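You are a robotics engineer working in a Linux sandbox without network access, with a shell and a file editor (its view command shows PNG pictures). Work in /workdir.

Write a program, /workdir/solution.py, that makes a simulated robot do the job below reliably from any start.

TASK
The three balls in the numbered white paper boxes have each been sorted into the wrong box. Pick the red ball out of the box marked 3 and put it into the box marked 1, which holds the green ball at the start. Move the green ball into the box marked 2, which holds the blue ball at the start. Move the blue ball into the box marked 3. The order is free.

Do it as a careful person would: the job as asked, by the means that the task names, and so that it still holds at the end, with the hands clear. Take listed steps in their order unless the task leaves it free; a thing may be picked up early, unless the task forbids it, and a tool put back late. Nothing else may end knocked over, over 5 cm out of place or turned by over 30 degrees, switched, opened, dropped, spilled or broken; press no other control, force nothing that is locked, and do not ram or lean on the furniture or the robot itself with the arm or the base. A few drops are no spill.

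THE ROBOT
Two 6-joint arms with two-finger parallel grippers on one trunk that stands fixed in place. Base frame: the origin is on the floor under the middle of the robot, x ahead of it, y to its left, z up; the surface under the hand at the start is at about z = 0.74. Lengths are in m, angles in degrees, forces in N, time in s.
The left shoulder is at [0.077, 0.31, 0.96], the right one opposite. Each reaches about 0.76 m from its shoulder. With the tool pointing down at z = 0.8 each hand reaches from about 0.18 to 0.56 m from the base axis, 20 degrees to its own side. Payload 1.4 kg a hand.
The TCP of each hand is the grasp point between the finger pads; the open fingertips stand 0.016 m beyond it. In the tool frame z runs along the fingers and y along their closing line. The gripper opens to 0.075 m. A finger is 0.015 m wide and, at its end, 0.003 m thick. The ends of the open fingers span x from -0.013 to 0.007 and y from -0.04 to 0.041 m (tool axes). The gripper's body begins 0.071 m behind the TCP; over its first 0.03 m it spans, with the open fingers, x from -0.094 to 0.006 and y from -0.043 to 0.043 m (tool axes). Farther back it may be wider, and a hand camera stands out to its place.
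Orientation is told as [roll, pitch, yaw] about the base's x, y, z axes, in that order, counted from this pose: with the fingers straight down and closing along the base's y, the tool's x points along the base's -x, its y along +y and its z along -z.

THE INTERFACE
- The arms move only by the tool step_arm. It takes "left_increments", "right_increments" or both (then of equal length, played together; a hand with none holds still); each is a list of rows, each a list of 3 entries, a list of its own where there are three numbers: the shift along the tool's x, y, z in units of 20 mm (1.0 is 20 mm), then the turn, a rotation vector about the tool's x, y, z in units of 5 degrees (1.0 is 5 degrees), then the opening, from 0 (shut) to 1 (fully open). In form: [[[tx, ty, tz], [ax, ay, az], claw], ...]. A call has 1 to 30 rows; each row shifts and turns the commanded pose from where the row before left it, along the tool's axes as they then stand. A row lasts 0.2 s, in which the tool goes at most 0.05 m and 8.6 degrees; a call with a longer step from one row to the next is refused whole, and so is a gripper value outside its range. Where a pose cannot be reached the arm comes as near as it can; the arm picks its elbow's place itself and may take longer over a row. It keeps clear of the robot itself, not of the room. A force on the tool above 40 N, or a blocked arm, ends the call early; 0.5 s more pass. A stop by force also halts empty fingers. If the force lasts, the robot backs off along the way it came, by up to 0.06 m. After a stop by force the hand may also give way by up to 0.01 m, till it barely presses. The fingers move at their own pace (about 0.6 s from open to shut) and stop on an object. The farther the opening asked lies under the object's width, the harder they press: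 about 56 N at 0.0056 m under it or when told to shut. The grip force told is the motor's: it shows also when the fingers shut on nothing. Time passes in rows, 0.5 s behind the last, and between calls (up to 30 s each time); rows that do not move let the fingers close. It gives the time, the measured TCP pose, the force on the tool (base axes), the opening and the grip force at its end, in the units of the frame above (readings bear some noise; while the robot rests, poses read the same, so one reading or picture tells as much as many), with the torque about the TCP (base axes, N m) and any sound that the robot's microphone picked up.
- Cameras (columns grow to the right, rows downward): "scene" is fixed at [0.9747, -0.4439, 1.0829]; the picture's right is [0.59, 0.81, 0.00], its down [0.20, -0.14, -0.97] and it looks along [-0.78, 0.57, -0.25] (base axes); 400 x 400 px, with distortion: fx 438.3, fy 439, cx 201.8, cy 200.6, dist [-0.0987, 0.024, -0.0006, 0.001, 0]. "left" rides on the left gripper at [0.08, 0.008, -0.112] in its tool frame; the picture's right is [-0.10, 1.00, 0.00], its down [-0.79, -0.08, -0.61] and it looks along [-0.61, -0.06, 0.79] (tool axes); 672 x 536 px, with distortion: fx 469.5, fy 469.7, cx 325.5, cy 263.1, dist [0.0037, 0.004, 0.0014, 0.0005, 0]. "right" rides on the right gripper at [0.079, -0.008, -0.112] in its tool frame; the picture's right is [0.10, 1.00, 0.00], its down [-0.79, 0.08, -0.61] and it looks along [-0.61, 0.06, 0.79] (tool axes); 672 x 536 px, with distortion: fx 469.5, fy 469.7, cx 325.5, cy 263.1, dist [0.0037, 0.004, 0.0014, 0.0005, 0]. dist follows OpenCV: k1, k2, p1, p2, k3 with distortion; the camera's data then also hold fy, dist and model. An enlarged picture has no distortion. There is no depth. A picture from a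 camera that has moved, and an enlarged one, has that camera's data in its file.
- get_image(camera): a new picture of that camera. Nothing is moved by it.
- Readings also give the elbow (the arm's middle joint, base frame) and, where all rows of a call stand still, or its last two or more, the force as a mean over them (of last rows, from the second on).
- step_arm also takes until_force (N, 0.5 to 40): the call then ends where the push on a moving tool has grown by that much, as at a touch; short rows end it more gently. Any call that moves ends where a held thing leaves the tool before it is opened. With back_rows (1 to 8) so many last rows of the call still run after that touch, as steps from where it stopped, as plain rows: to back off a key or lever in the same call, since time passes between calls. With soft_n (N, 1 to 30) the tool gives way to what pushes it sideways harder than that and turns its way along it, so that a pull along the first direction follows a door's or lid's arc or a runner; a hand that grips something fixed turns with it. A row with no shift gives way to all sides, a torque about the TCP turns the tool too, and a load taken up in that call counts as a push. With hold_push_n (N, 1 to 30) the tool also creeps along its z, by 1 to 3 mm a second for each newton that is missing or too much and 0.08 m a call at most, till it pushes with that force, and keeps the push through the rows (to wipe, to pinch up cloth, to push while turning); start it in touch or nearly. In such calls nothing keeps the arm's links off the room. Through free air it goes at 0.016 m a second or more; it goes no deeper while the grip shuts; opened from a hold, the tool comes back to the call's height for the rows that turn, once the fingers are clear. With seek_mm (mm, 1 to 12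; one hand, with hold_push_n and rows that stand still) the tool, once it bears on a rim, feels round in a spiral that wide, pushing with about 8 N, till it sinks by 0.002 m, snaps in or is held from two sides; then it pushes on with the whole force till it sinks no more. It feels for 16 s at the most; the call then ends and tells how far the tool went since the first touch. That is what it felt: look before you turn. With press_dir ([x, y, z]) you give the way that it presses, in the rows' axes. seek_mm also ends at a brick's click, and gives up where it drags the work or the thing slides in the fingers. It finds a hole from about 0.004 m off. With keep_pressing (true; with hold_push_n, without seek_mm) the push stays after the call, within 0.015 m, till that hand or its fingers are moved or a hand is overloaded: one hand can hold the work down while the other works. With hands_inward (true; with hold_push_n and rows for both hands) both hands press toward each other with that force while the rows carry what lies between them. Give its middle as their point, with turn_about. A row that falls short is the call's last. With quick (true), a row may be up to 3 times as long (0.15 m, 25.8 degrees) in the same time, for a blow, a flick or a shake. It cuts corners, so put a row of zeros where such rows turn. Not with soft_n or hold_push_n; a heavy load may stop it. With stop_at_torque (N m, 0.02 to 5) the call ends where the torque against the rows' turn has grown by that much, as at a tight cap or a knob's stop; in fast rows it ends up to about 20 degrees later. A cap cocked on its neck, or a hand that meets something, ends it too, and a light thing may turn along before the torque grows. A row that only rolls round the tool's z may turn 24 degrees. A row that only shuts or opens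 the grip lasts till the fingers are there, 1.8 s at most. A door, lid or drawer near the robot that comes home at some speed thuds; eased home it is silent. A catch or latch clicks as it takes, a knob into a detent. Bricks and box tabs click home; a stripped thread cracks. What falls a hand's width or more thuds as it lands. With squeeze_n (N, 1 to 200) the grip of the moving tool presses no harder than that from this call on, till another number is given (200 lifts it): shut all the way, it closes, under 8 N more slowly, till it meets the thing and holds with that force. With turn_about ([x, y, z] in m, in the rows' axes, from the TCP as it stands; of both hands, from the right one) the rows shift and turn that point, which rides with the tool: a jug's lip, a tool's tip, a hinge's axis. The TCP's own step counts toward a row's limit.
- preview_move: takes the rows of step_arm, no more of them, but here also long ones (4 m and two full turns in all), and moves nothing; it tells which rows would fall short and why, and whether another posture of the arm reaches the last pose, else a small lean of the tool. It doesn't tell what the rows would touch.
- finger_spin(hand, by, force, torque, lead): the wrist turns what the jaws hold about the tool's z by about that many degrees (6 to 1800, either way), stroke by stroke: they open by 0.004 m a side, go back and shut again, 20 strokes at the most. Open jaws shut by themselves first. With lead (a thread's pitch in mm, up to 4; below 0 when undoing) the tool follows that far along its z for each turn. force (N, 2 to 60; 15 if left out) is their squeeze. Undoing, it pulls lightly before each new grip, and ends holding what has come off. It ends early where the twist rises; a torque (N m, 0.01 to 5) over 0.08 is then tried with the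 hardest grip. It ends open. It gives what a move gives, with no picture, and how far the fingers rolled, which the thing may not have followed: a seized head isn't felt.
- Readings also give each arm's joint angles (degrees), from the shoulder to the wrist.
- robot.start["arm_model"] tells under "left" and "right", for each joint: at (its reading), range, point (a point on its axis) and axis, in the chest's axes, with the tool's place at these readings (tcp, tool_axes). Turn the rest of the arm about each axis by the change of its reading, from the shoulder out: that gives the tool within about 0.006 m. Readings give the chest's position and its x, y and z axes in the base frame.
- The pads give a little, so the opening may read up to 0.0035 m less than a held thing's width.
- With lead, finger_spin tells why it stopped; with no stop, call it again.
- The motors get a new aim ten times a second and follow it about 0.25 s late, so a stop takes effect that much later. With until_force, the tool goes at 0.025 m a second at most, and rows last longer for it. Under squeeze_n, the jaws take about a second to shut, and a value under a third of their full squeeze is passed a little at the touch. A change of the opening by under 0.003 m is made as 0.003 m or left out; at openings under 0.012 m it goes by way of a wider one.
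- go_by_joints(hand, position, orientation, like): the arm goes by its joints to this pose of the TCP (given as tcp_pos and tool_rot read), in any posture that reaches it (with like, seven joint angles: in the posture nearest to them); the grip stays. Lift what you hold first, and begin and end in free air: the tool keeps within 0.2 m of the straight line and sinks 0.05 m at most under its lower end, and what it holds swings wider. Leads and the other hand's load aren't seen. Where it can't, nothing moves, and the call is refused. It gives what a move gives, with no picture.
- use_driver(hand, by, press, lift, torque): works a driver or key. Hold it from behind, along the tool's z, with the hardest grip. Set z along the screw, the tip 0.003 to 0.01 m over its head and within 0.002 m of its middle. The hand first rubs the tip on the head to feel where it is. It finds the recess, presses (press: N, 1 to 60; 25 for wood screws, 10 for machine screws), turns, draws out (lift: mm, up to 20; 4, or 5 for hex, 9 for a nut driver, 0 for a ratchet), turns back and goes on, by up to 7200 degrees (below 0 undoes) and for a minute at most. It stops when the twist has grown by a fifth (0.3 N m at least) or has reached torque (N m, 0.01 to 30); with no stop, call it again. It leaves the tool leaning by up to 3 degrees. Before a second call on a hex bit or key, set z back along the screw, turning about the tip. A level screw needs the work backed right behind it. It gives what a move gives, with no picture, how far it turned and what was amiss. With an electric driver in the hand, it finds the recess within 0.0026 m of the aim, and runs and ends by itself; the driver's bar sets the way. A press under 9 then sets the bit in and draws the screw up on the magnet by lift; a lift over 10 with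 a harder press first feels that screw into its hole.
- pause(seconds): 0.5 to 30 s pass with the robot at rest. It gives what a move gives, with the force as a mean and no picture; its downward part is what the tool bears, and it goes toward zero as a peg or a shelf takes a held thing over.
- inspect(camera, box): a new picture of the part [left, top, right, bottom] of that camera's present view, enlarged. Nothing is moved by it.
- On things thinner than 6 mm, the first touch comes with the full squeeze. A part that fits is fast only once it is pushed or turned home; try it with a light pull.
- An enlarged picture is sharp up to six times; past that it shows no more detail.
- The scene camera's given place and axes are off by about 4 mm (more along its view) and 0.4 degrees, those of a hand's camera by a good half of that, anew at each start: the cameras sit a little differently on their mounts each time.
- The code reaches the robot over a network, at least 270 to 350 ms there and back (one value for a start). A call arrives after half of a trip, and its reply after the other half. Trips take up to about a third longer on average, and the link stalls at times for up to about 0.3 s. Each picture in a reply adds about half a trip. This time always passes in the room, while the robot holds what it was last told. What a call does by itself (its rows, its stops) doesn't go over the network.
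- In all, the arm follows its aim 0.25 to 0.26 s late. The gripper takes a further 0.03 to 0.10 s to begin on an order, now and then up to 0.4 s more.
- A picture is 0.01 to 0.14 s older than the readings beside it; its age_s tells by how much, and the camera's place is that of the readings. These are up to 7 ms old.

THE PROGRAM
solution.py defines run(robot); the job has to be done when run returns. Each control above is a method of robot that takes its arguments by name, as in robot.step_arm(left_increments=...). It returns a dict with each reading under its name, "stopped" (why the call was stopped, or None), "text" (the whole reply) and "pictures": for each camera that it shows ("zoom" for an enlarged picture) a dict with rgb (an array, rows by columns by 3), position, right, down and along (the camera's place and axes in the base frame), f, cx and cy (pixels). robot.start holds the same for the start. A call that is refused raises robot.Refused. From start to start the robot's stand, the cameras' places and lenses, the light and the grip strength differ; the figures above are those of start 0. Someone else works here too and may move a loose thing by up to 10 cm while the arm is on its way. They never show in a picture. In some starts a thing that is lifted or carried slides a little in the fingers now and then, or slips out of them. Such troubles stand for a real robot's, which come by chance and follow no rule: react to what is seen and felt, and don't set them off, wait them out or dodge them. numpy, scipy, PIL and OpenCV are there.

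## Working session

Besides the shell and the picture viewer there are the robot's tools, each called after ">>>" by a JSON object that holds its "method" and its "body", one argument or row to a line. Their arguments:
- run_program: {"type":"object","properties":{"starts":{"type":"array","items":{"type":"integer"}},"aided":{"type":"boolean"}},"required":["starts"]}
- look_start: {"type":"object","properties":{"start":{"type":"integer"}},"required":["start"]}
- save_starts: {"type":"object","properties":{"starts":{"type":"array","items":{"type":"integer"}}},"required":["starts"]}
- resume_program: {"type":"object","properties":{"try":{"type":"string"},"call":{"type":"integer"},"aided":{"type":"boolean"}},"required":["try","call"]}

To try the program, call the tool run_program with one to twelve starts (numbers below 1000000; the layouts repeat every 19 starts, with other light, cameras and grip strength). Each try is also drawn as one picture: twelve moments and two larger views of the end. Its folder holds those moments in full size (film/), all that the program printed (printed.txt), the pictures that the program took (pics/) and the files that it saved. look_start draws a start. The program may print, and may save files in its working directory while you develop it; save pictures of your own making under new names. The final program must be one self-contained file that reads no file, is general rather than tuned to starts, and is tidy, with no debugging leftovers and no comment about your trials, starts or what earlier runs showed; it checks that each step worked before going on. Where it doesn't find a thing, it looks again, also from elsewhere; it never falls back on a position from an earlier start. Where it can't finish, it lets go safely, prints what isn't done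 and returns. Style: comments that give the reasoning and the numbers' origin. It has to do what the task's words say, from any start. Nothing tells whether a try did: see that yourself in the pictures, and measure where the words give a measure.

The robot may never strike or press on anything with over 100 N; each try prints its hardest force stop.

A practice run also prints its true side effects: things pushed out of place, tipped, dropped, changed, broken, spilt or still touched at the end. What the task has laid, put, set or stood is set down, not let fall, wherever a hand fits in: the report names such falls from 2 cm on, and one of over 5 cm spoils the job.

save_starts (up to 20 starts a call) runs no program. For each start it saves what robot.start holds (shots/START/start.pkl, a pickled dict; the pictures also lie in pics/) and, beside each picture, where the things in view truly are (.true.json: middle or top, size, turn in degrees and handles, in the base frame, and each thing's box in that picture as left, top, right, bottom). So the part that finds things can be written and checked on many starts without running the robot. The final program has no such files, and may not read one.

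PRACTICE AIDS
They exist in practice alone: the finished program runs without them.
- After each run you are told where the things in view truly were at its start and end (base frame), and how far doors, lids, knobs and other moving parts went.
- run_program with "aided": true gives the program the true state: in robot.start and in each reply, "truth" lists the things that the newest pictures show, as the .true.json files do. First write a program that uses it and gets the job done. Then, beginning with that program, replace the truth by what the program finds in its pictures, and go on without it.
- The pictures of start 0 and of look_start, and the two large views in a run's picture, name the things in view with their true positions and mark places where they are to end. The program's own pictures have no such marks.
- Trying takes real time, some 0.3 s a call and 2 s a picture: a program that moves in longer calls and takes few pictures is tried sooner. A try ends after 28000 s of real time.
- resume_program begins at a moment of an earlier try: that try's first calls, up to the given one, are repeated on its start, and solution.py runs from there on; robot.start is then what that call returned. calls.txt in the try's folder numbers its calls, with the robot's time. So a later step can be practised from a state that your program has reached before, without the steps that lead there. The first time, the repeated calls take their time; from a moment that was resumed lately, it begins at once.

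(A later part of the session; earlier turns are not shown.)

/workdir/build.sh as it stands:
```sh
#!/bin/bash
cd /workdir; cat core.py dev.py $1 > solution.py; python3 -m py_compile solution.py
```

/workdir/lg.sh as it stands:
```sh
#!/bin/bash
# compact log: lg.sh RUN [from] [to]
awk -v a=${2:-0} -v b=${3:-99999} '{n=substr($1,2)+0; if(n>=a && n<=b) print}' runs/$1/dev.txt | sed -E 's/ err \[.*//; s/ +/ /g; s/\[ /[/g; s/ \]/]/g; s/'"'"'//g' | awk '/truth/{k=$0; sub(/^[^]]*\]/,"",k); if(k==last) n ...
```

View /workdir/runs/007_start1/film.png

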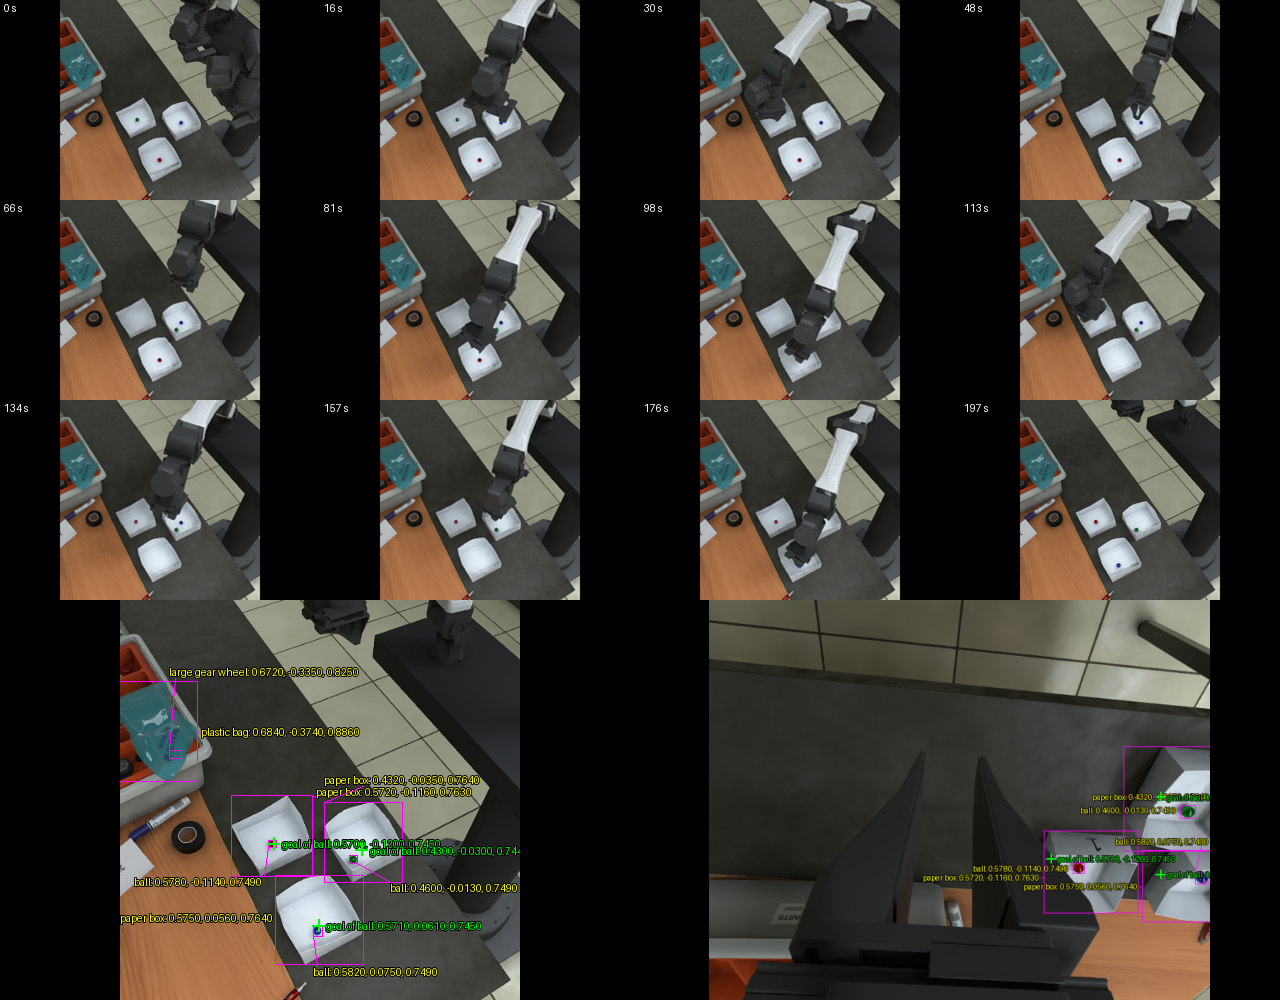

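```bash
cd /workdir && cp core.py core_v2.py; for r in 007_start0 007_start2 007_start1; do echo $r; ./lg.sh $r | grep -E "truth|CHOOSE|grip|STOP|PRINT|boxes 0.01|cpu" ; done
```

```text
007_start0
[3 3.8] truth b(520,60,749) p(522,-116,763)+0 b(520,-120,749) p(382,-35,764)+0 b(380,-30,749) p(523,55,764)+0
[12 13.5] truth b(520,60,749) p(522,-116,763)+0 b(520,-120,749) p(382,-35,764)+0 p(523,55,764)+0
[12 13.5] CHOOSE right (green, 2)
[16 26.9] boxes 0.01 [526.2 -114.3] [([532.2 -116.3], 6, 0.81, 0.61)]
[28 43.2] grip 0.0 w 13.8 f 16.5 pos [516.4 -123.1 760.6] F [0.6, -0.7, 0.9]
[35 55.4] truth b(520,60,749) p(525,-115,763)+0 b(408,-19,806) p(382,-35,764)+0 b(380,-30,749) p(523,55,764)+0
[35 55.4] boxes 0.01 [379.2 -31.2] [([387.2 -35.2], -6, 0.42, 0.48)]
[41 65.3] grip 0.022 w 21.8 f 0.2 pos [400.5 -20.6 762.2] F [-2.8, -2.9, 5.5]
[46 73.0] truth b(520,60,749) p(525,-115,763)+0 b(410,-23,749) p(383,-36,764)+0 b(381,-30,749) p(523,55,764)+0
[52 79.0] truth b(520,60,749) p(525,-115,763)+0 b(410,-23,749) p(383,-36,764)+0 p(523,55,764)+0
[55 84.3] truth b(520,60,749) p(525,-115,763)+0 b(410,-23,749) p(383,-36,764)+0 b(381,-30,749) p(523,55,764)+0
[55 84.3] CHOOSE right (red, 1)
[60 94.7] truth b(520,60,749) p(525,-115,763)+0 b(410,-23,749) p(383,-36,764)+0 p(523,55,764)+0
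[60 94.7] boxes 0.01 [520.6 62.3] [([528.6 60.3], -6, 0.65, 0.59)]
[70 109.0] grip 0.0 w 13.8 f 16.5 pos [512.3 59.6 761.] F [2.5, 2.4, 2.3]
[77 120.7] truth b(523,-115,810) p(525,-115,763)+0 b(410,-23,749) p(383,-36,764)+0 p(525,57,764)+0
[77 120.7] boxes 0.01 [526.2 -116.3] [([528.2 -116.3], 6, 0.77, 0.6)]
[81 127.9] grip 0.022 w 21.8 f 0.0 pos [523.1 -117.9 760.2] F [-6.2, -2.4, 2.3]
[86 135.1] truth b(525,-116,749) p(525,-114,763)+0 b(410,-23,749) p(383,-36,764)+0 p(525,57,764)+0
[90 140.3] truth b(525,-116,749) p(525,-114,763)+0 b(410,-23,749) p(383,-36,764)+0 b(381,-30,749) p(525,57,764)+0
[95 146.1] CHOOSE right (blue, 3)
[100 154.2] boxes 0.01 [379.2 -33.2] [([383.2 -39.2], -3, 0.51, 0.61)]
[109 167.4] grip 0.0 w 13.8 f 16.6 pos [375.9 -32.4 761.3] F [-1.1, -1.1, 3.6]
[118 182.2] truth b(525,-116,749) p(525,-114,763)+0 b(410,-23,749) p(383,-36,764)+0 b(538,62,804) p(525,57,764)+0
[118 182.2] boxes 0.01 [522.6 64.3] [([532.6 64.3], -6, 0.6, 0.54)]
[126 194.1] grip 0.022 w 21.8 f 0.1 pos [532.2 67.2 760.7] F [-1.3, -1.3, 2.5]
[131 202.2] truth b(525,-116,749) p(525,-114,763)+0 b(410,-23,749) p(383,-36,764)+0 b(541,59,749) p(526,57,764)+0
[139 212.8] truth b(525,-116,749) p(525,-114,763)+0 b(410,-23,749) p(383,-36,764)+0 p(526,57,764)+0
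[141 217.3] PRINT not done: []
[141 217.3] cpu 17.060584680999998
007_start2
[3 3.6] truth b(520,10,749) p(522,-166,763)+0 b(520,-170,749) p(382,-85,764)+0 b(380,-80,749) p(523,5,764)+0
[12 12.8] CHOOSE right (green, 2)
[16 24.8] boxes 0.01 [527.8 -169.3] [([529.8 -169.3], 6, 0.76, 0.66)]
[29 41.0] grip 0.0 w 13.9 f 15.9 pos [519.1 -174.4 762.2] F [-5.1, -1.6, 0.6]
[37 53.0] truth b(520,10,749) p(522,-166,763)+0 b(412,-80,807) p(382,-85,764)+0 b(380,-80,749) p(523,5,764)+0
[37 53.0] boxes 0.01 [382.4 -83.] [([392.4 -83.], -6, 0.42, 0.49)]
[43 62.2] grip 0.022 w 21.9 f 0.4 pos [408.1 -80.5 762.4] F [-2.4, -1.3, 6.2]
[48 69.8] truth b(520,10,749) p(522,-166,763)+0 b(415,-83,749) p(386,-85,764)+0 b(384,-79,749) p(523,5,764)+0
[57 79.7] CHOOSE right (red, 1)
[62 89.7] boxes 0.01 [525.9 12.7] [([533.9 8.7], -9, 0.65, 0.6)]
[72 102.4] grip 0.0 w 13.9 f 16.4 pos [513.4 8.9 760.3] F [-1.2, -1.5, 1.5]
[79 113.5] truth b(523,-167,810) p(522,-166,763)+0 b(415,-83,749) p(386,-85,764)+0 b(384,-79,749) p(523,5,764)+0
[79 113.5] boxes 0.01 [527.8 -171.3] [([527.8 -169.3], 6, 0.81, 0.59)]
[83 120.4] grip 0.022 w 21.9 f 0.2 pos [524.9 -171.8 759.] F [-3.3, -0.8, 1.9]
[88 127.2] truth b(525,-166,749) p(522,-166,763)+0 b(415,-83,749) p(386,-85,764)+0 b(384,-79,749) p(523,5,764)+0
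[97 137.4] CHOOSE right (blue, 3)
[102 144.9] boxes 0.01 [386.4 -85.] [([394.4 -89.], 6, 0.56, 0.64)]
[113 158.9] grip 0.0 w 13.9 f 16.6 pos [380.3 -83.2 761.4] F [-3.4, -1.6, 3.0]
[120 170.0] truth b(525,-166,749) p(522,-166,763)+0 b(415,-82,749) p(386,-84,764)+0 b(524,13,811) p(523,5,764)+0
[120 170.0] boxes 0.01 [523.9 10.7] [([531.9 8.7], -6, 0.69, 0.58)]
[126 179.0] grip 0.022 w 21.9 f 0.2 pos [520.1 12.3 761.2] F [-4.3, -2.5, 2.8]
[131 187.0] truth b(525,-166,749) p(522,-166,763)+0 b(415,-82,749) p(386,-84,764)+0 b(524,8,749) p(524,5,764)+0
[141 200.6] PRINT not done: []
[141 200.6] cpu 15.738000793000001
007_start1
[4 6.6] truth b(570,60,749) p(572,-116,763)+0 b(570,-120,749) p(432,-35,764)+0 b(430,-30,749) p(573,55,764)+0
[13 15.3] CHOOSE right (green, 2)
[17 26.8] boxes 0.01 [574.8 -113.4] [([582.8 -113.4], 3, 0.75, 0.63)]
[28 40.8] grip 0.0 w 14.0 f 17.2 pos [562.2 -119.9 759.9] F [-5.7, -2.9, -0.1]
[35 52.1] truth b(570,60,749) p(573,-116,763)+0 b(459,-15,807) p(432,-35,764)+0 b(430,-30,749) p(573,55,764)+0
[35 52.1] boxes 0.01 [434.5 -25.7] [([440.5 -23.7], -12, 0.52, 0.48)]
[39 58.6] grip 0.022 w 21.7 f 0.1 pos [450.7 -13.5 759.5] F [-2.7, -2.1, 3.3]
[44 65.7] truth b(570,60,749) p(573,-116,763)+0 b(460,-13,749) p(432,-36,764)+0 b(430,-30,749) p(573,55,764)+0
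[53 75.4] CHOOSE right (red, 1)
[58 84.8] boxes 0.01 [573.2 65.6] [([573.2 65.6], -6, 0.66, 0.62)]
[69 98.4] grip 0.0 w 14.0 f 17.2 pos [558.8 61.9 760.3] F [6.0, 4.8, 0.8]
[77 110.6] truth b(576,-115,804) p(573,-116,763)+0 b(460,-13,749) p(432,-36,764)+0 b(430,-30,749) p(575,56,764)+0
[77 110.6] boxes 0.01 [572.8 -113.4] [([570.8 -113.4], 6, 0.73, 0.59)]
[81 117.1] grip 0.022 w 22.0 f 0.0 pos [569.7 -114.4 759.7] F [-4.2, -0.9, 1.9]
[86 123.8] truth b(578,-114,749) p(572,-116,763)+0 b(460,-13,749) p(432,-36,764)+0 b(430,-30,749) p(575,56,764)+0
[95 133.8] CHOOSE right (blue, 3)
[99 139.9] boxes 0.01 [426.5 -25.7] [([426.5 -33.7], -3, 0.49, 0.65)]
[111 155.2] grip 0.0 w 14.0 f 16.7 pos [424.3 -28.7 760.4] F [1.1, 1.8, 2.0]
[120 169.0] truth b(578,-114,749) p(572,-116,763)+0 b(460,-13,749) p(432,-35,764)+0 b(581,74,807) p(575,56,764)+0
[120 169.0] boxes 0.01 [569.2 69.6] [([579.2 69.6], -9, 0.68, 0.53)]
[125 176.8] grip 0.022 w 22.0 f 0.1 pos [572.7 74.6 758.7] F [-5.5, -5.2, 2.4]
[130 183.4] truth b(578,-114,749) p(572,-116,763)+0 b(460,-13,749) p(432,-35,764)+0 b(582,75,749) p(575,56,764)+0
[140 197.0] PRINT not done: []
[140 197.0] cpu 15.564878717
```

```bash
cd /workdir && ./build.sh && ls runs | tail -4 && cmp core.py core_v2.py && echo same
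```

```text
006_start2
007_start0
007_start1
007_start2
same
```

>>> {"method": "run_program", "body": {
  "starts": [3,4,5,7,8,9,10,11],
  "aided": true
}}

```text
start 3: the program ran to its end; ended at 213 s after 140 calls; force stops 0; side effects: none; picture: runs/008_start3/film.png
truly, at the start (base frame, m): ball middle [0.47, 0.06, 0.749], turned -90.0 degrees; paper box middle [0.472, -0.116, 0.763], turned -90.0 degrees; ball middle [0.47, -0.12, 0.749], turned -90.0 degrees; paper box middle [0.332, -0.035, 0.764], turned -90.0 degrees; ball middle [0.33, -0.03, 0.749], turned -90.0 degrees; paper box middle [0.473, 0.055, 0.764], turned -90.0 degrees; plastic bag middle [0.584, -0.374, 0.886]; insulating tape roll middle [0.613, -0.202, 0.749], turned -90.0 degrees; pen button middle [0.554, 0.147, 0.745], slid to -0.0 (shut 0.0, open 0.006); whiteboard marker middle [0.642, -0.271, 0.749], turned -76.0 degrees; ballpoint pen middle [0.609, 0.163, 0.745], turned 108.0 degrees; marker cap middle [0.696, -0.259, 0.748], turned -76.0 degrees
truly, at the end (base frame, m): ball middle [0.486, -0.134, 0.749], turned -116.0 degrees; paper box middle [0.472, -0.117, 0.763], turned -90.0 degrees; ball middle [0.342, -0.061, 0.749], turned -90.0 degrees; paper box middle [0.333, -0.035, 0.764], turned -90.0 degrees; ball middle [0.471, 0.06, 0.749], turned -28.0 degrees; paper box middle [0.473, 0.055, 0.764], turned -90.0 degrees; plastic bag middle [0.584, -0.374, 0.886]; small model wheel middle [0.675, -0.353, 0.831], turned -90.0 degrees; insulating tape roll middle [0.613, -0.202, 0.749], turned -90.0 degrees; whiteboard marker middle [0.642, -0.271, 0.749], turned -76.0 degrees; ballpoint pen middle [0.609, 0.163, 0.745], turned 108.0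 degrees; sorting tray middle [0.677, -0.478, 0.84], turned -86.0 degrees
truly, parts that move: pen button slides from 0 (shut) to 6 (open) mm: -0 at the start, -0 to -0 on the way, -0 at the end; control key slides from 0 (shut) to 3 (open) mm: -0 at the start, -0 to -0 on the way, -0 at the end; shift key slides from 0 (shut) to 3 (open) mm: -0 at the start, -0 to -0 on the way, -0 at the end; function key slides from 0 (shut) to 3 (open) mm: -0 at the start, -0 to -0 on the way, -0 at the end; alt key slides from 0 (shut) to 3 (open) mm: -0 at the start, -0 to -0 on the way, -0 at the end; letter z key slides from 0 (shut) to 3 (open) mm: -0 at the start, -0 to -0 on the way, -0 at the end
not done: []

start 4: the program ran to its end; ended at 214 s after 148 calls; force stops 0; side effects: none; picture: runs/008_start4/film.png
truly, at the start (base frame, m): ball middle [0.52, 0.06, 0.749], turned -90.0 degrees; paper box middle [0.522, -0.116, 0.763], turned -90.0 degrees; ball middle [0.52, -0.12, 0.749], turned -90.0 degrees; paper box middle [0.382, -0.035, 0.764], turned -90.0 degrees; ball middle [0.38, -0.03, 0.749], turned -90.0 degrees; paper box middle [0.523, 0.055, 0.764], turned -90.0 degrees
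truly, at the end (base frame, m): ball middle [0.528, -0.114, 0.749], turned -65.0 degrees; paper box middle [0.522, -0.116, 0.763], turned -90.0 degrees; ball middle [0.411, -0.038, 0.749], turned -70.0 degrees; paper box middle [0.382, -0.035, 0.764], turned -90.0 degrees; ball middle [0.527, 0.053, 0.749], turned -82.0 degrees; paper box middle [0.523, 0.055, 0.764], turned -90.0 degrees; plastic bag middle [0.634, -0.374, 0.886]; five-hole strut middle [0.646, -0.525, 0.826], turned 10.0 degrees
truly, parts that move: pen button slides from 0 (shut) to 6 (open) mm: -0 at the start, -0 to -0 on the way, -0 at the end; shift key slides from 0 (shut) to 3 (open) mm: -0 at the start, -0 to -0 on the way, -0 at the end; function key slides from 0 (shut) to 3 (open) mm: -0 at the start, -0 to -0 on the way, -0 at the end; letter z key slides from 0 (shut) to 3 (open) mm: -0 at the start, -0 to -0 on the way, -0 at the end; control key slides from 0 (shut) to 3 (open) mm: -0 at the start, -0 to -0 on the way, -0 at the end; tab key slides from 0 (shut) to 3 (open) mm: -0 at the start, -0 to -0 on the way, -0 at the end; grave key slides from 0 (shut) to 3 (open) mm: -0 at the start, -0 to -0 on the way, -0 at the end
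not done: []

start 5: the program ran to its end; ended at 377 s after 243 calls; force stops 0; side effects: none; picture: runs/008_start5/film.png
truly, at the start (base frame, m): ball middle [0.57, 0.06, 0.749], turned -90.0 degrees; paper box middle [0.572, -0.116, 0.763], turned -90.0 degrees; ball middle [0.57, -0.12, 0.749], turned -90.0 degrees; paper box middle [0.432, -0.035, 0.764], turned -90.0 degrees; ball middle [0.43, -0.03, 0.749], turned -90.0 degrees; paper box middle [0.573, 0.055, 0.764], turned -90.0 degrees; plastic bag middle [0.684, -0.374, 0.886]; insulating tape roll middle [0.713, -0.203, 0.749], turned -90.0 degrees
truly, at the end (base frame, m): ball middle [0.575, -0.114, 0.749], turned -93.0 degrees; paper box middle [0.572, -0.116, 0.763], turned -90.0 degrees; ball middle [0.434, -0.023, 0.749], turned -41.0 degrees; paper box middle [0.414, -0.046, 0.764], turned -95.0 degrees; ball middle [0.577, 0.064, 0.749], turned -80.0 degrees; paper box middle [0.573, 0.055, 0.764], turned -90.0 degrees; plastic bag middle [0.684, -0.374, 0.886]
truly, parts that move: pen button slides from 0 (shut) to 6 (open) mm: -0 at the start, -0 to -0 on the way, -0 at the end; control key slides from 0 (shut) to 3 (open) mm: -0 at the start, -0 to -0 on the way, -0 at the end; function key slides from 0 (shut) to 3 (open) mm: -0 at the start, -0 to -0 on the way, -0 at the end; shift key slides from 0 (shut) to 3 (open) mm: -0 at the start, -0 to -0 on the way, -0 at the end
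something is in the way in box 2
something is in the way in box 2
box 2 is not where it was
something is in the way in box 2
something is in the way in box 2
something is in the way to the red ball
not done: []

start 7: the program ran to its end; ended at 207 s after 141 calls; force stops 0; side effects: none; picture: runs/008_start7/film.png
truly, at the start (base frame, m): ball middle [0.47, 0.06, 0.749], turned -90.0 degrees; paper box middle [0.472, -0.116, 0.763], turned -90.0 degrees; ball middle [0.47, -0.12, 0.749], turned -90.0 degrees; paper box middle [0.332, -0.035, 0.764], turned -90.0 degrees; ball middle [0.33, -0.03, 0.749], turned -90.0 degrees; paper box middle [0.473, 0.055, 0.764], turned -90.0 degrees; plastic bag middle [0.584, -0.374, 0.886]; insulating tape roll middle [0.613, -0.202, 0.749], turned -90.0 degrees; whiteboard marker middle [0.642, -0.271, 0.749], turned -76.0 degrees
truly, at the end (base frame, m): ball middle [0.475, -0.116, 0.749], turned -54.0 degrees; paper box middle [0.473, -0.116, 0.763], turned -90.0 degrees; ball middle [0.34, -0.001, 0.749], turned -17.0 degrees; paper box middle [0.333, -0.035, 0.764], turned -90.0 degrees; ball middle [0.475, 0.057, 0.749], turned -164.0 degrees; paper box middle [0.473, 0.055, 0.764], turned -90.0 degrees; plastic bag middle [0.584, -0.374, 0.886]; five-hole strut middle [0.595, -0.509, 0.826], turned 7.0 degrees; five-hole strut middle [0.596, -0.525, 0.826], turned 10.0 degrees; insulating tape roll middle [0.613, -0.202, 0.749], turned -90.0 degrees; whiteboard marker middle [0.642, -0.271, 0.749], turned -76.0 degrees; sorting tray middle [0.677, -0.478, 0.84], turned -86.0 degrees
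truly, parts that move: control key slides from 0 (shut) to 3 (open) mm: -0 at the start, -0 to -0 on the way, -0 at the end; pen button slides from 0 (shut) to 6 (open) mm: -0 at the start, -0 to -0 on the way, -0 at the end; shift key slides from 0 (shut) to 3 (open) mm: -0 at the start, -0 to -0 on the way, -0 at the end; function key slides from 0 (shut) to 3 (open) mm: -0 at the start, -0 to -0 on the way, -0 at the end; alt key slides from 0 (shut) to 3 (open) mm: -0 at the start, -0 to -0 on the way, -0 at the end; escape key slides from 0 (shut) to 3 (open) mm: -0 at the start, -0 to -0 on the way, -0 at the end
not done: []

start 8: the program ran to its end; ended at 254 s after 165 calls; force stops 0; side effects: none; picture: runs/008_start8/film.png
truly, at the start (base frame, m): ball middle [0.52, 0.06, 0.749], turned -90.0 degrees; paper box middle [0.522, -0.116, 0.763], turned -90.0 degrees; ball middle [0.52, -0.12, 0.749], turned -90.0 degrees; paper box middle [0.382, -0.035, 0.764], turned -90.0 degrees; ball middle [0.38, -0.03, 0.749], turned -90.0 degrees; paper box middle [0.523, 0.055, 0.764], turned -90.0 degrees; pen button middle [0.604, 0.147, 0.745], slid to -0.0 (shut 0.0, open 0.006); ballpoint pen middle [0.659, 0.163, 0.745], turned 108.0 degrees; plastic bag middle [0.634, -0.374, 0.886]; insulating tape roll middle [0.663, -0.202, 0.749], turned -90.0 degrees
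truly, at the end (base frame, m): ball middle [0.524, -0.113, 0.749], turned -81.0 degrees; paper box middle [0.522, -0.116, 0.763], turned -90.0 degrees; ball middle [0.383, -0.031, 0.749], turned -72.0 degrees; paper box middle [0.383, -0.036, 0.764], turned -90.0 degrees; ball middle [0.548, 0.058, 0.749], turned -21.0 degrees; paper box middle [0.523, 0.055, 0.764], turned -90.0 degrees; plastic bag middle [0.634, -0.374, 0.886]; pen button middle [0.604, 0.147, 0.745], slid to -0.0 (shut 0.0, open 0.006); five-hole strut middle [0.646, -0.525, 0.826], turned 10.0 degrees
truly, parts that move: pen button slides from 0 (shut) to 6 (open) mm: -0 at the start, -0 to -0 on the way, -0 at the end; caps lock key slides from 0 (shut) to 3 (open) mm: -0 at the start, -0 to -0 on the way, -0 at the end; tab key slides from 0 (shut) to 3 (open) mm: -0 at the start, -0 to -0 on the way, -0 at the end; control key slides from 0 (shut) to 3 (open) mm: -0 at the start, -0 to -0 on the way, -0 at the end; shift key slides from 0 (shut) to 3 (open) mm: -0 at the start, -0 to -0 on the way, -0 at the end; function key slides from 0 (shut) to 3 (open) mm: -0 at the start, -0 to -0 on the way, -0 at the end; grave key slides from 0 (shut) to 3 (open) mm: -0 at the start, -0 to -0 on the way, -0 at the end
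not done: []

start 9: the program ran to its end; ended at 211 s after 147 calls; force stops 0; side effects: none; picture: runs/008_start9/film.png
truly, at the start (base frame, m): ball middle [0.57, 0.06, 0.749], turned -90.0 degrees; paper box middle [0.572, -0.116, 0.763], turned -90.0 degrees; ball middle [0.57, -0.12, 0.749], turned -90.0 degrees; paper box middle [0.432, -0.035, 0.764], turned -90.0 degrees; ball middle [0.43, -0.03, 0.749], turned -90.0 degrees; paper box middle [0.573, 0.055, 0.764], turned -90.0 degrees; pen button middle [0.654, 0.147, 0.745], slid to -0.0 (shut 0.0, open 0.006)
truly, at the end (base frame, m): ball middle [0.578, -0.114, 0.749], turned -94.0 degrees; paper box middle [0.573, -0.116, 0.763], turned -90.0 degrees; ball middle [0.466, -0.03, 0.749], turned -45.0 degrees; paper box middle [0.432, -0.036, 0.764], turned -90.0 degrees; ball middle [0.581, 0.071, 0.749], turned -80.0 degrees; paper box middle [0.573, 0.056, 0.764], turned -90.0 degrees; plastic bag middle [0.684, -0.374, 0.886]
truly, parts that move: pen button slides from 0 (shut) to 6 (open) mm: -0 at the start, -0 to -0 on the way, -0 at the end
not done: []

start 10: the program ran to its end; ended at 212 s after 149 calls; force stops 0; side effects: none; picture: runs/008_start10/film.png
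truly, at the start (base frame, m): paper box middle [0.522, -0.166, 0.763], turned -90.0 degrees; ball middle [0.52, -0.17, 0.749], turned -90.0 degrees; paper box middle [0.382, -0.085, 0.764], turned -90.0 degrees; ball middle [0.38, -0.08, 0.749], turned -90.0 degrees; paper box middle [0.523, 0.005, 0.764], turned -90.0 degrees
truly, at the end (base frame, m): ball middle [0.528, -0.165, 0.749], turned -70.0 degrees; paper box middle [0.524, -0.165, 0.763], turned -90.0 degrees; ball middle [0.415, -0.085, 0.749], turned -61.0 degrees; paper box middle [0.383, -0.086, 0.764], turned -90.0 degrees; ball middle [0.522, 0.011, 0.749], turned -89.0 degrees; paper box middle [0.523, 0.006, 0.764], turned -90.0 degrees; plastic bag middle [0.634, -0.424, 0.886]; insulating tape roll middle [0.663, -0.252, 0.749], turned -90.0 degrees
truly, parts that move: pen button slides from 0 (shut) to 6 (open) mm: -0 at the start, -0 to -0 on the way, -0 at the end; control key slides from 0 (shut) to 3 (open) mm: -0 at the start, -0 to -0 on the way, -0 at the end; shift key slides from 0 (shut) to 3 (open) mm: -0 at the start, -0 to -0 on the way, -0 at the end
not done: []

start 11: the program ran to its end; ended at 283 s after 194 calls; force stops 0; side effects: none; picture: runs/008_start11/film.png
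truly, at the start (base frame, m): ball middle [0.47, 0.06, 0.749], turned -90.0 degrees; paper box middle [0.472, -0.116, 0.763], turned -90.0 degrees; ball middle [0.47, -0.12, 0.749], turned -90.0 degrees; paper box middle [0.332, -0.035, 0.764], turned -90.0 degrees; ball middle [0.33, -0.03, 0.749], turned -90.0 degrees; paper box middle [0.473, 0.055, 0.764], turned -90.0 degrees; large gear wheel middle [0.572, -0.335, 0.825], turned -90.0 degrees; plastic bag middle [0.584, -0.374, 0.886]; insulating tape roll middle [0.613, -0.202, 0.749], turned -90.0 degrees; whiteboard marker middle [0.642, -0.271, 0.749], turned -76.0 degrees
truly, at the end (base frame, m): ball middle [0.481, -0.123, 0.749], turned 17.0 degrees; paper box middle [0.472, -0.116, 0.763], turned -90.0 degrees; paper box middle [0.332, -0.035, 0.764], turned -90.0 degrees; ball middle [0.48, 0.055, 0.749], turned -57.0 degrees; paper box middle [0.473, 0.055, 0.764], turned -90.0 degrees; plastic bag middle [0.584, -0.374, 0.886]; large gear wheel middle [0.572, -0.335, 0.825], turned -90.0 degrees; five-hole strut middle [0.595, -0.509, 0.826], turned 7.0 degrees; five-hole strut middle [0.596, -0.525, 0.826], turned 10.0 degrees; small model wheel middle [0.675, -0.353, 0.831], turned -90.0 degrees; insulating tape roll middle [0.613, -0.202, 0.749], turned -90.0 degrees; whiteboard marker middle [0.642, -0.271, 0.749], turned -76.0 degrees; sorting tray middle [0.677, -0.478, 0.84], turned -86.0 degrees
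truly, parts that move: pen button slides from 0 (shut) to 6 (open) mm: -0 at the start, -0 to -0 on the way, -0 at the end; control key slides from 0 (shut) to 3 (open) mm: -0 at the start, -0 to -0 on the way, -0 at the end
the fingers missed the red ball
not done: []
```

```bash
cd /workdir && ./lg.sh 008_start5 10 75 | grep -v "balls $"
```

```text
[10 15.3] move r [489.8 4.3 909.9] [0. -20. 35.9] miss [-1.8 -1.7 8.7] F [-9.2, -6.9, -2.4] w 75.0
[12 16.9] truth b(570,60,749) p(572,-116,763)+0 b(570,-120,749) p(432,-35,764)+0 b(430,-30,749) p(573,55,764)+0
[12 16.9] balls r[566.9 65.5 751.7][568.4 66.8]~12.9
[13 16.9] balls r[564.2 63.5 752.9][566.5 65.4]~6.6
[13 16.9] boxes 0.12 [566.8 -118.6] [([574.8 -110.6], 6, 0.66, 1.0)]
[13 16.9] boxes 0.12 [434.2 -30.1] [([434.2 -26.1], -9, 0.53, 0.98)]
[13 16.9] boxes 0.12 [566.8 66.9] [([572.8 68.9], -3, 0.61, 1.0)]
[13 16.9] CHOOSE right (green, 2)
[14 25.8] move r [561.5 -116.9 844.] [0. -18. -0.1] miss [-1.3 5.6 0.9] F [-9.6, -3.0, -1.0] w 26.1
[15 27.3] move r [561.5 -116.9 819.4] [0. -18. -0.1] miss [0.2 -0.3 2.8] F [4.6, 1.5, 1.0] w 26.1
[17 28.9] balls g[567.4 -121.5 748.6][566.7 -121.5]~4.2
[17 28.9] boxes 0.01 [574.8 -110.6] [([580.8 -114.6], 6, 0.69, 0.65)]
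[18 28.9] balls g[564.6 -121.6 750.8][565.6 -121.5]~2.5
[19 32.2] move r [562. -121.5 784.4] [0. -18. -0.1] miss [0.4 -0.6 0.9] F [0.4, 0.2, 1.1] w 26.1
[21 33.8] balls g[564. -121.3 749.9][564.5 -121.3]~2.0
[22 36.1] move r [560.5 -121.3 766.8] [0. -18. -0.1] miss [1. -0.7 -1.4] F [4.4, 2.3, 0.4] w 26.1
[23 37.2] move r [560.5 -121.3 766.8] [0. -18. -0.1] miss [-2. -1.2 -6.1] F [5.5, 2.8, 1.0] w 26.1
[24 38.5] move r [560.5 -121.3 766.8] [0. -18. -0.1] miss [-1.5 -1. -4.9] F [3.5, 1.4, -1.2] w 26.1
[25 39.9] move r [560.5 -121.3 766.8] [0. -18. -0.1] miss [-2.4 -1.1 -3.7] F [7.1, 2.4, -2.0] w 26.1
[27 41.5] balls g[564. -120.6 750.1][564.7 -120.6]~1.8
[28 43.4] move r [560.4 -120.6 761.] [0. -18. -0.1] miss [0.6 0.1 1.5] F [8.3, 3.7, -1.5] w 26.1
[29 44.5] move r [560.4 -120.6 761.] [0. -18. -0.1] miss [0.2 0.1 2.5] F [2.1, 1.0, -1.2] w 26.1
[30 45.6] move r [560.4 -120.6 761.] [0. -18. -0.1] miss [2.3 0.9 5.1] F [-4.4, -1.4, 1.3] w 26.1
[31 47.1] move r [560.4 -120.6 761.] [0. -18. -0.1] miss [2.5 0.8 5.2] F [-1.1, -0.7, 0.9] w 26.1
[32 49.0] grip 0.0 w 13.9 f 17.2 pos [562.9 -120.1 766.] F [-0.8, -0.8, 1.3]
[33 51.3] move r [562.9 -120.1 844.] [0.1 -18.5 -0.2] miss [-3.4 -1.2 -17.9] F [0.9, -0.4, -2.0] w 13.9
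[34 52.6] move r [562.9 -120.1 844.] [0.1 -18.5 -0.2] miss [0.3 0.8 1.4] F [14.6, 4.8, -0.3] w 13.9
[35 56.8] move r [450.8 -14.1 844.] [-0. -40. 36.2] miss [3.6 -3.9 5.1] F [4.9, 2.3, -1.1] w 13.9
[36 58.4] move r [450.8 -14.1 818.8] [-0. -40. 36.2] miss [1.7 4.6 11.7] F [2.0, 2.7, 1.6] w 13.9
[37 59.5] move r [450.8 -14.1 818.8] [-0. -40. 36.2] miss [-0.6 1.2 0.3] F [-0.5, 0.3, 1.9] w 13.9
[39 61.1] truth b(570,60,749) p(572,-116,763)+0 b(459,-10,800) p(432,-35,764)+0 b(430,-30,749) p(573,55,764)+0
[39 61.1] boxes 0.01 [434.2 -26.1] [([442.2 -32.1], -3, 0.52, 0.46)]
[40 63.4] move r [450.8 -14.1 788.8] [-0. -40. 36.2] miss [-3.3 -1. -1.9] F [-1.8, 0.1, 2.2] w 13.9
[41 65.3] move r [450.8 -14.1 765.8] [-0. -40. 36.2] miss [-0.8 0.6 1.5] F [-3.2, -1.7, 3.4] w 13.9
[42 67.0] move r [450.8 -14.1 758.8] [-0. -40. 36.2] miss [6. 4.8 7.5] F [-4.2, -3.2, 6.3] w 13.9
[43 68.8] move r [450.8 -14.1 758.8] [-0. -40. 36.2] miss [6.8 5.3 7.3] F [-2.7, -1.4, 6.5] w 13.9
[44 70.7] move r [450.8 -14.1 758.8] [-0. -40. 36.2] miss [6.7 5.1 7.1] F [-1.1, -1.2, 7.3] w 13.9
[44 70.7] PRINT something is in the way in box 2
[45 73.0] move r [457.5 -9. 844.] [0.3 -41.9 36.1] miss [-18. -13.3 -37.5] F [1.6, 0.3, -3.2] w 13.9
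[46 74.7] move r [457.5 -9. 844.] [0.3 -41.9 36.1] miss [-0.3 -1.4 -0.9] F [0.6, 0.6, -3.9] w 13.9
[47 77.6] move r [394.3 -61.5 928.5] [0. -5. 36.2] miss [2.1 1.3 9.6] F [-3.2, -3.2, -0.4] w 13.9
[49 79.2] truth b(570,60,749) p(572,-116,763)+0 b(396,-61,917) p(424,-42,764)+0 b(418,-40,749) p(573,55,764)+0
[49 79.2] balls b[414. -39.7 747.9][413.5 -40.1]~7.7 r[558.7 54.1 755.9][564.1 58.1]~61.6
[50 79.2] balls b[413.5 -40. 751.1][414. -39.6]~4.3
[50 79.2] boxes 0.12 [434.2 -26.1] [([422.2 -40.1], 0, 0.53, 0.81)]
[51 83.8] move r [443.6 -40.4 844.] [0. -32. 3.8] miss [0.1 -0.5 2.3] F [0.2, -1.0, 0.3] w 13.9
[52 85.3] move r [443.6 -40.4 819.3] [0. -32. 3.8] miss [2.4 0.5 1.8] F [-0.3, -0.1, 1.7] w 13.9
[54 86.9] truth b(570,60,749) p(572,-116,763)+0 b(454,-41,802) p(424,-42,764)+0 b(418,-40,749) p(573,55,764)+0
[54 86.9] boxes 0.01 [422.2 -40.1] [([430.2 -42.1], -3, 0.53, 0.49)]
[55 89.6] move r [443.6 -40.4 789.3] [0. -32. 3.8] miss [-0.8 -0.6 -0.5] F [-0.4, -0.4, 1.8] w 13.9
[56 91.5] move r [443.6 -40.4 766.3] [0. -32. 3.8] miss [0.6 1.1 1.5] F [-0.4, -0.6, 1.3] w 13.9
[57 93.2] move r [443.6 -40.4 759.3] [0. -32. 3.8] miss [4.1 1.9 7.8] F [-3.2, -3.4, 4.5] w 13.9
[58 94.9] move r [443.6 -40.4 759.3] [0. -32. 3.8] miss [3.4 2.9 7.4] F [-4.7, -4.1, 8.0] w 13.9
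[59 96.6] move r [443.6 -40.4 759.3] [0. -32. 3.8] miss [3.8 2.1 6.9] F [-4.5, -3.0, 10.9] w 13.9
[59 96.6] PRINT something is in the way in box 2
[60 98.8] move r [447.3 -38.4 844.] [0.4 -32.9 3.5] miss [-13.4 -10. -38.9] F [-0.6, 0.5, -2.6] w 13.9
[61 100.5] move r [447.3 -38.4 844.] [0.4 -32.9 3.5] miss [0.9 2.2 2.3] F [4.8, 4.2, -1.7] w 13.9
[62 103.2] move r [382.1 -74.8 928.2] [0. -5. 35.7] miss [-0. -1.9 6.1] F [-4.7, -2.2, -2.1] w 13.9
[64 104.7] truth b(570,60,749) p(572,-116,763)+0 b(381,-78,914) p(415,-49,764)+1 b(408,-47,749) p(573,55,764)+0
[64 104.7] balls b[403.4 -46.6 748.5][403. -46.9]~7.9 r[562.6 57.3 751.2][564.1 58.4]~20.7
[65 104.7] balls b[402.9 -46.9 751.2][403.5 -46.4]~4.0
[65 104.7] boxes 0.12 [422.2 -40.1] [([418.2 -44.1], -12, 0.5, 0.87)]
[66 109.4] move r [431. -27.1 844.] [0. -34. 66.6] miss [1.5 4.2 6.1] F [0.2, 0.6, 2.7] w 13.9
[67 110.9] move r [431. -27.1 819.2] [0. -34. 66.6] miss [-0.8 -0.7 1.] F [-0.3, 0.1, 2.8] w 13.9
[69 112.5] truth b(570,60,749) p(572,-116,763)+0 b(435,-25,802) p(415,-49,764)+1 b(408,-47,749) p(573,55,764)+0
[69 112.5] balls b[403.8 -45.6 751.2][404.1 -44.1]~11.8
[69 112.5] boxes 0.01 [418.2 -44.1] [([418.2 -52.1], -9, 0.34, 0.49)]
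[69 112.5] PRINT box 2 is not where it was
[70 114.5] move r [430.3 -28. 844.] [-0.2 -34.3 66.9] miss [-6.4 -4.7 -17.1] F [-1.7, 0.3, -3.5] w 13.9
[71 115.8] move r [430.3 -28. 844.] [-0.2 -34.3 66.9] miss [2.1 2.1 1.5] F [-0.7, -0.4, -2.7] w 13.9
[72 118.5] move r [378.1 -78.4 927.8] [0. -5. 35.5] miss [3. 0.3 8.2] F [-7.4, -5.9, -3.0] w 13.9
[74 120.1] truth b(570,60,749) p(572,-116,763)+0 b(381,-81,918) p(415,-49,764)+1 b(408,-47,749) p(573,55,764)+0
[74 120.1] balls b[403.4 -45.6 747.1][402.7 -46.4]~8.1 r[563.7 59.5 750.][564.2 59.8]~16.6
[75 120.1] balls b[402.5 -46.4 750.2][402.8 -46.1]~4.7
[75 120.1] boxes 0.12 [418.2 -44.1] [([416.2 -44.1], -12, 0.51, 0.87)]
```

```bash
cd /workdir && for r in 008_start8 008_start11; do echo $r; ./lg.sh $r | grep -E "truth|CHOOSE|grip|STOP|PRINT" ; done;  ./lg.sh 008_start5 75 | grep -E "truth|CHOOSE|grip|STOP|PRINT"
```

```text
008_start8
[4 7.3] truth b(520,60,749) p(522,-116,763)+0 b(520,-120,749) p(382,-35,764)+0 b(380,-30,749) p(523,55,764)+0
[13 17.1] CHOOSE left (blue, 3)
[30 48.5] grip 0.0 w 13.9 f 16.1 pos [375.1 -40.3 760.3] F [-3.4, 2.4, 2.6]
[38 62.0] truth b(520,60,749) p(522,-116,763)+0 b(520,-120,749) p(383,-36,764)+0 b(547,58,808) p(523,55,764)+0
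[44 71.5] grip 0.022 w 21.9 f 0.0 pos [540.2 48.3 758.6] F [-3.4, 2.5, 1.2]
[49 79.3] truth b(520,60,749) p(522,-116,763)+0 b(520,-120,749) p(383,-36,764)+0 b(548,58,749) p(523,55,764)+0
[58 90.2] CHOOSE right (green, 2)
[79 122.2] CHOOSE right (green, 2)
[92 144.8] grip 0.0 w 13.9 f 17.4 pos [515.3 -122.3 760.] F [-3.9, -1.4, 1.7]
[99 156.2] truth b(520,60,749) p(522,-116,763)+0 b(382,-33,806) p(383,-36,764)+0 b(548,58,749) p(523,55,764)+0
[105 165.7] grip 0.022 w 21.9 f 0.0 pos [378.1 -32.6 761.9] F [-1.3, 0.2, 1.0]
[110 172.8] truth b(520,60,749) p(522,-116,763)+0 b(383,-31,749) p(383,-36,764)+0 b(548,58,749) p(523,55,764)+0
[119 182.6] CHOOSE right (red, 1)
[136 209.0] grip 0.0 w 13.9 f 17.6 pos [512.2 58.6 761.4] F [0.3, -0.3, 1.1]
[143 220.5] truth b(523,-113,806) p(522,-116,763)+0 b(383,-31,749) p(383,-36,764)+0 b(548,58,749) p(523,55,764)+0
[149 230.4] grip 0.022 w 21.9 f 0.1 pos [519.1 -115.4 762.1] F [-0.7, -1.1, -0.3]
[154 237.5] truth b(524,-113,749) p(522,-116,763)+0 b(383,-31,749) p(383,-36,764)+0 b(548,58,749) p(523,55,764)+0
[165 254.3] PRINT not done: []
008_start11
[3 3.7] truth b(470,60,749) p(472,-116,763)+0 b(470,-120,749) p(332,-35,764)+0 b(330,-30,749) p(473,55,764)+0
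[12 13.5] CHOOSE right (green, 2)
[31 46.7] grip 0.0 w 13.9 f 16.2 pos [462.4 -124.9 756.7] F [1.0, 1.1, 1.1]
[38 58.8] truth b(470,60,749) p(472,-116,763)+0 b(364,-16,811) p(332,-35,764)+0 b(330,-30,749) p(473,55,764)+0
[45 69.6] grip 0.022 w 21.8 f 0.1 pos [354. -16.5 759.3] F [-0.1, 0.4, 1.0]
[50 77.4] truth b(470,60,749) p(472,-116,763)+0 b(364,-14,749) p(332,-35,764)+0 b(330,-30,749) p(473,55,764)+0
[59 88.0] CHOOSE right (red, 1)
[83 122.7] grip 0.0 w 0.0 f 12.2 pos [460.8 50.3 764.3] F [1.5, 1.8, 1.3]
[83 122.7] PRINT the fingers missed the red ball
[84 124.0] grip 0.022 w 22.1 f 0.0 pos [460.8 50. 763.5] F [2.7, 2.4, -0.3]
[89 132.1] truth b(484,61,749) p(472,-116,763)+0 b(364,-14,749) p(332,-35,764)+0 b(330,-30,749) p(473,55,764)+0
[98 142.7] CHOOSE right (red, 1)
[120 175.5] grip 0.0 w 13.9 f 16.1 pos [475.3 46.9 756.1] F [1.7, 2.3, -0.1]
[127 187.1] truth b(479,-123,809) p(472,-116,763)+0 b(364,-14,749) p(332,-35,764)+0 b(330,-30,749) p(473,55,764)+0
[133 196.5] grip 0.022 w 21.8 f 0.0 pos [473.6 -125.3 757.7] F [-0.1, 0.5, -0.4]
[138 203.2] truth b(481,-123,749) p(472,-116,763)+0 b(364,-14,749) p(332,-35,764)+0 b(330,-30,749) p(473,55,764)+0
[147 213.7] CHOOSE right (blue, 3)
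[166 239.9] grip 0.0 w 13.7 f 15.7 pos [330.8 -38.3 760.2] F [3.3, 2.5, -0.7]
[172 250.6] truth b(481,-123,749) p(472,-116,763)+0 b(364,-14,749) p(332,-35,764)+0 b(479,55,806) p(473,55,764)+0
[179 261.9] grip 0.022 w 22.6 f 0.1 pos [475.1 50.8 758.1] F [-1.4, -0.4, 0.2]
[184 268.7] truth b(481,-123,749) p(472,-116,763)+0 b(364,-14,749) p(332,-35,764)+0 b(480,55,749) p(473,55,764)+0
[194 283.0] PRINT not done: []
[75 120.1] truth b(570,60,749) p(572,-116,763)+0 b(381,-81,918) p(415,-49,764)+1 b(408,-47,749) p(573,55,764)+0
[79 128.3] truth b(570,60,749) p(572,-116,763)+0 b(424,-20,802) p(415,-49,764)+1 b(408,-47,749) p(573,55,764)+0
[84 137.2] PRINT something is in the way in box 2
[89 145.7] truth b(570,60,749) p(572,-116,763)+0 b(377,-79,915) p(407,-53,764)-1 b(399,-51,749) p(573,55,764)+0
[94 153.9] truth b(570,60,749) p(572,-116,763)+0 b(439,-55,802) p(407,-53,764)-1 b(399,-51,749) p(573,55,764)+0
[99 162.6] PRINT something is in the way in box 2
[104 171.1] truth b(570,60,749) p(572,-116,763)+0 b(367,-82,916) p(411,-49,764)-2 b(404,-47,749) p(573,55,764)+0
[109 179.3] truth b(570,60,749) p(572,-116,763)+0 b(435,-27,802) p(411,-49,764)-2 b(404,-47,749) p(573,55,764)+0
[115 189.7] grip 0.022 w 21.8 f 0.1 pos [431.4 -26.7 765.4] F [-0.6, -0.6, 1.0]
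[120 197.9] truth b(570,60,749) p(572,-116,763)+0 b(434,-23,749) p(414,-46,764)-5 b(408,-42,749) p(573,55,764)+0
[129 208.4] CHOOSE right (red, 1)
[141 227.7] PRINT something is in the way to the red ball
[155 245.3] CHOOSE right (red, 1)
[170 268.7] grip 0.0 w 13.9 f 18.2 pos [559. 61.4 759.7] F [-3.3, -2.1, 2.8]
[177 280.1] truth b(573,-115,813) p(572,-116,763)+0 b(434,-23,749) p(414,-46,764)-5 b(408,-42,749) p(573,55,764)+0
[183 290.1] grip 0.022 w 21.8 f 0.0 pos [570. -115.5 758.9] F [-1.1, 0.1, 1.1]
[188 297.1] truth b(575,-114,749) p(572,-116,763)+0 b(434,-23,749) p(414,-46,764)-5 b(408,-42,749) p(573,55,764)+0
[197 308.2] CHOOSE right (blue, 3)
[215 333.1] grip 0.0 w 13.9 f 17.2 pos [401.9 -41.4 760.5] F [-0.6, -0.6, 1.9]
[222 345.5] truth b(575,-114,749) p(572,-116,763)+0 b(434,-23,749) p(414,-46,764)-5 b(576,64,811) p(573,55,764)+0
[227 353.6] grip 0.022 w 21.8 f 0.1 pos [566. 63.8 760.2] F [-2.1, -1.7, 2.1]
[232 360.8] truth b(575,-114,749) p(572,-116,763)+0 b(434,-23,749) p(414,-46,764)-5 b(577,64,749) p(573,55,764)+0
[243 376.7] PRINT not done: []
```

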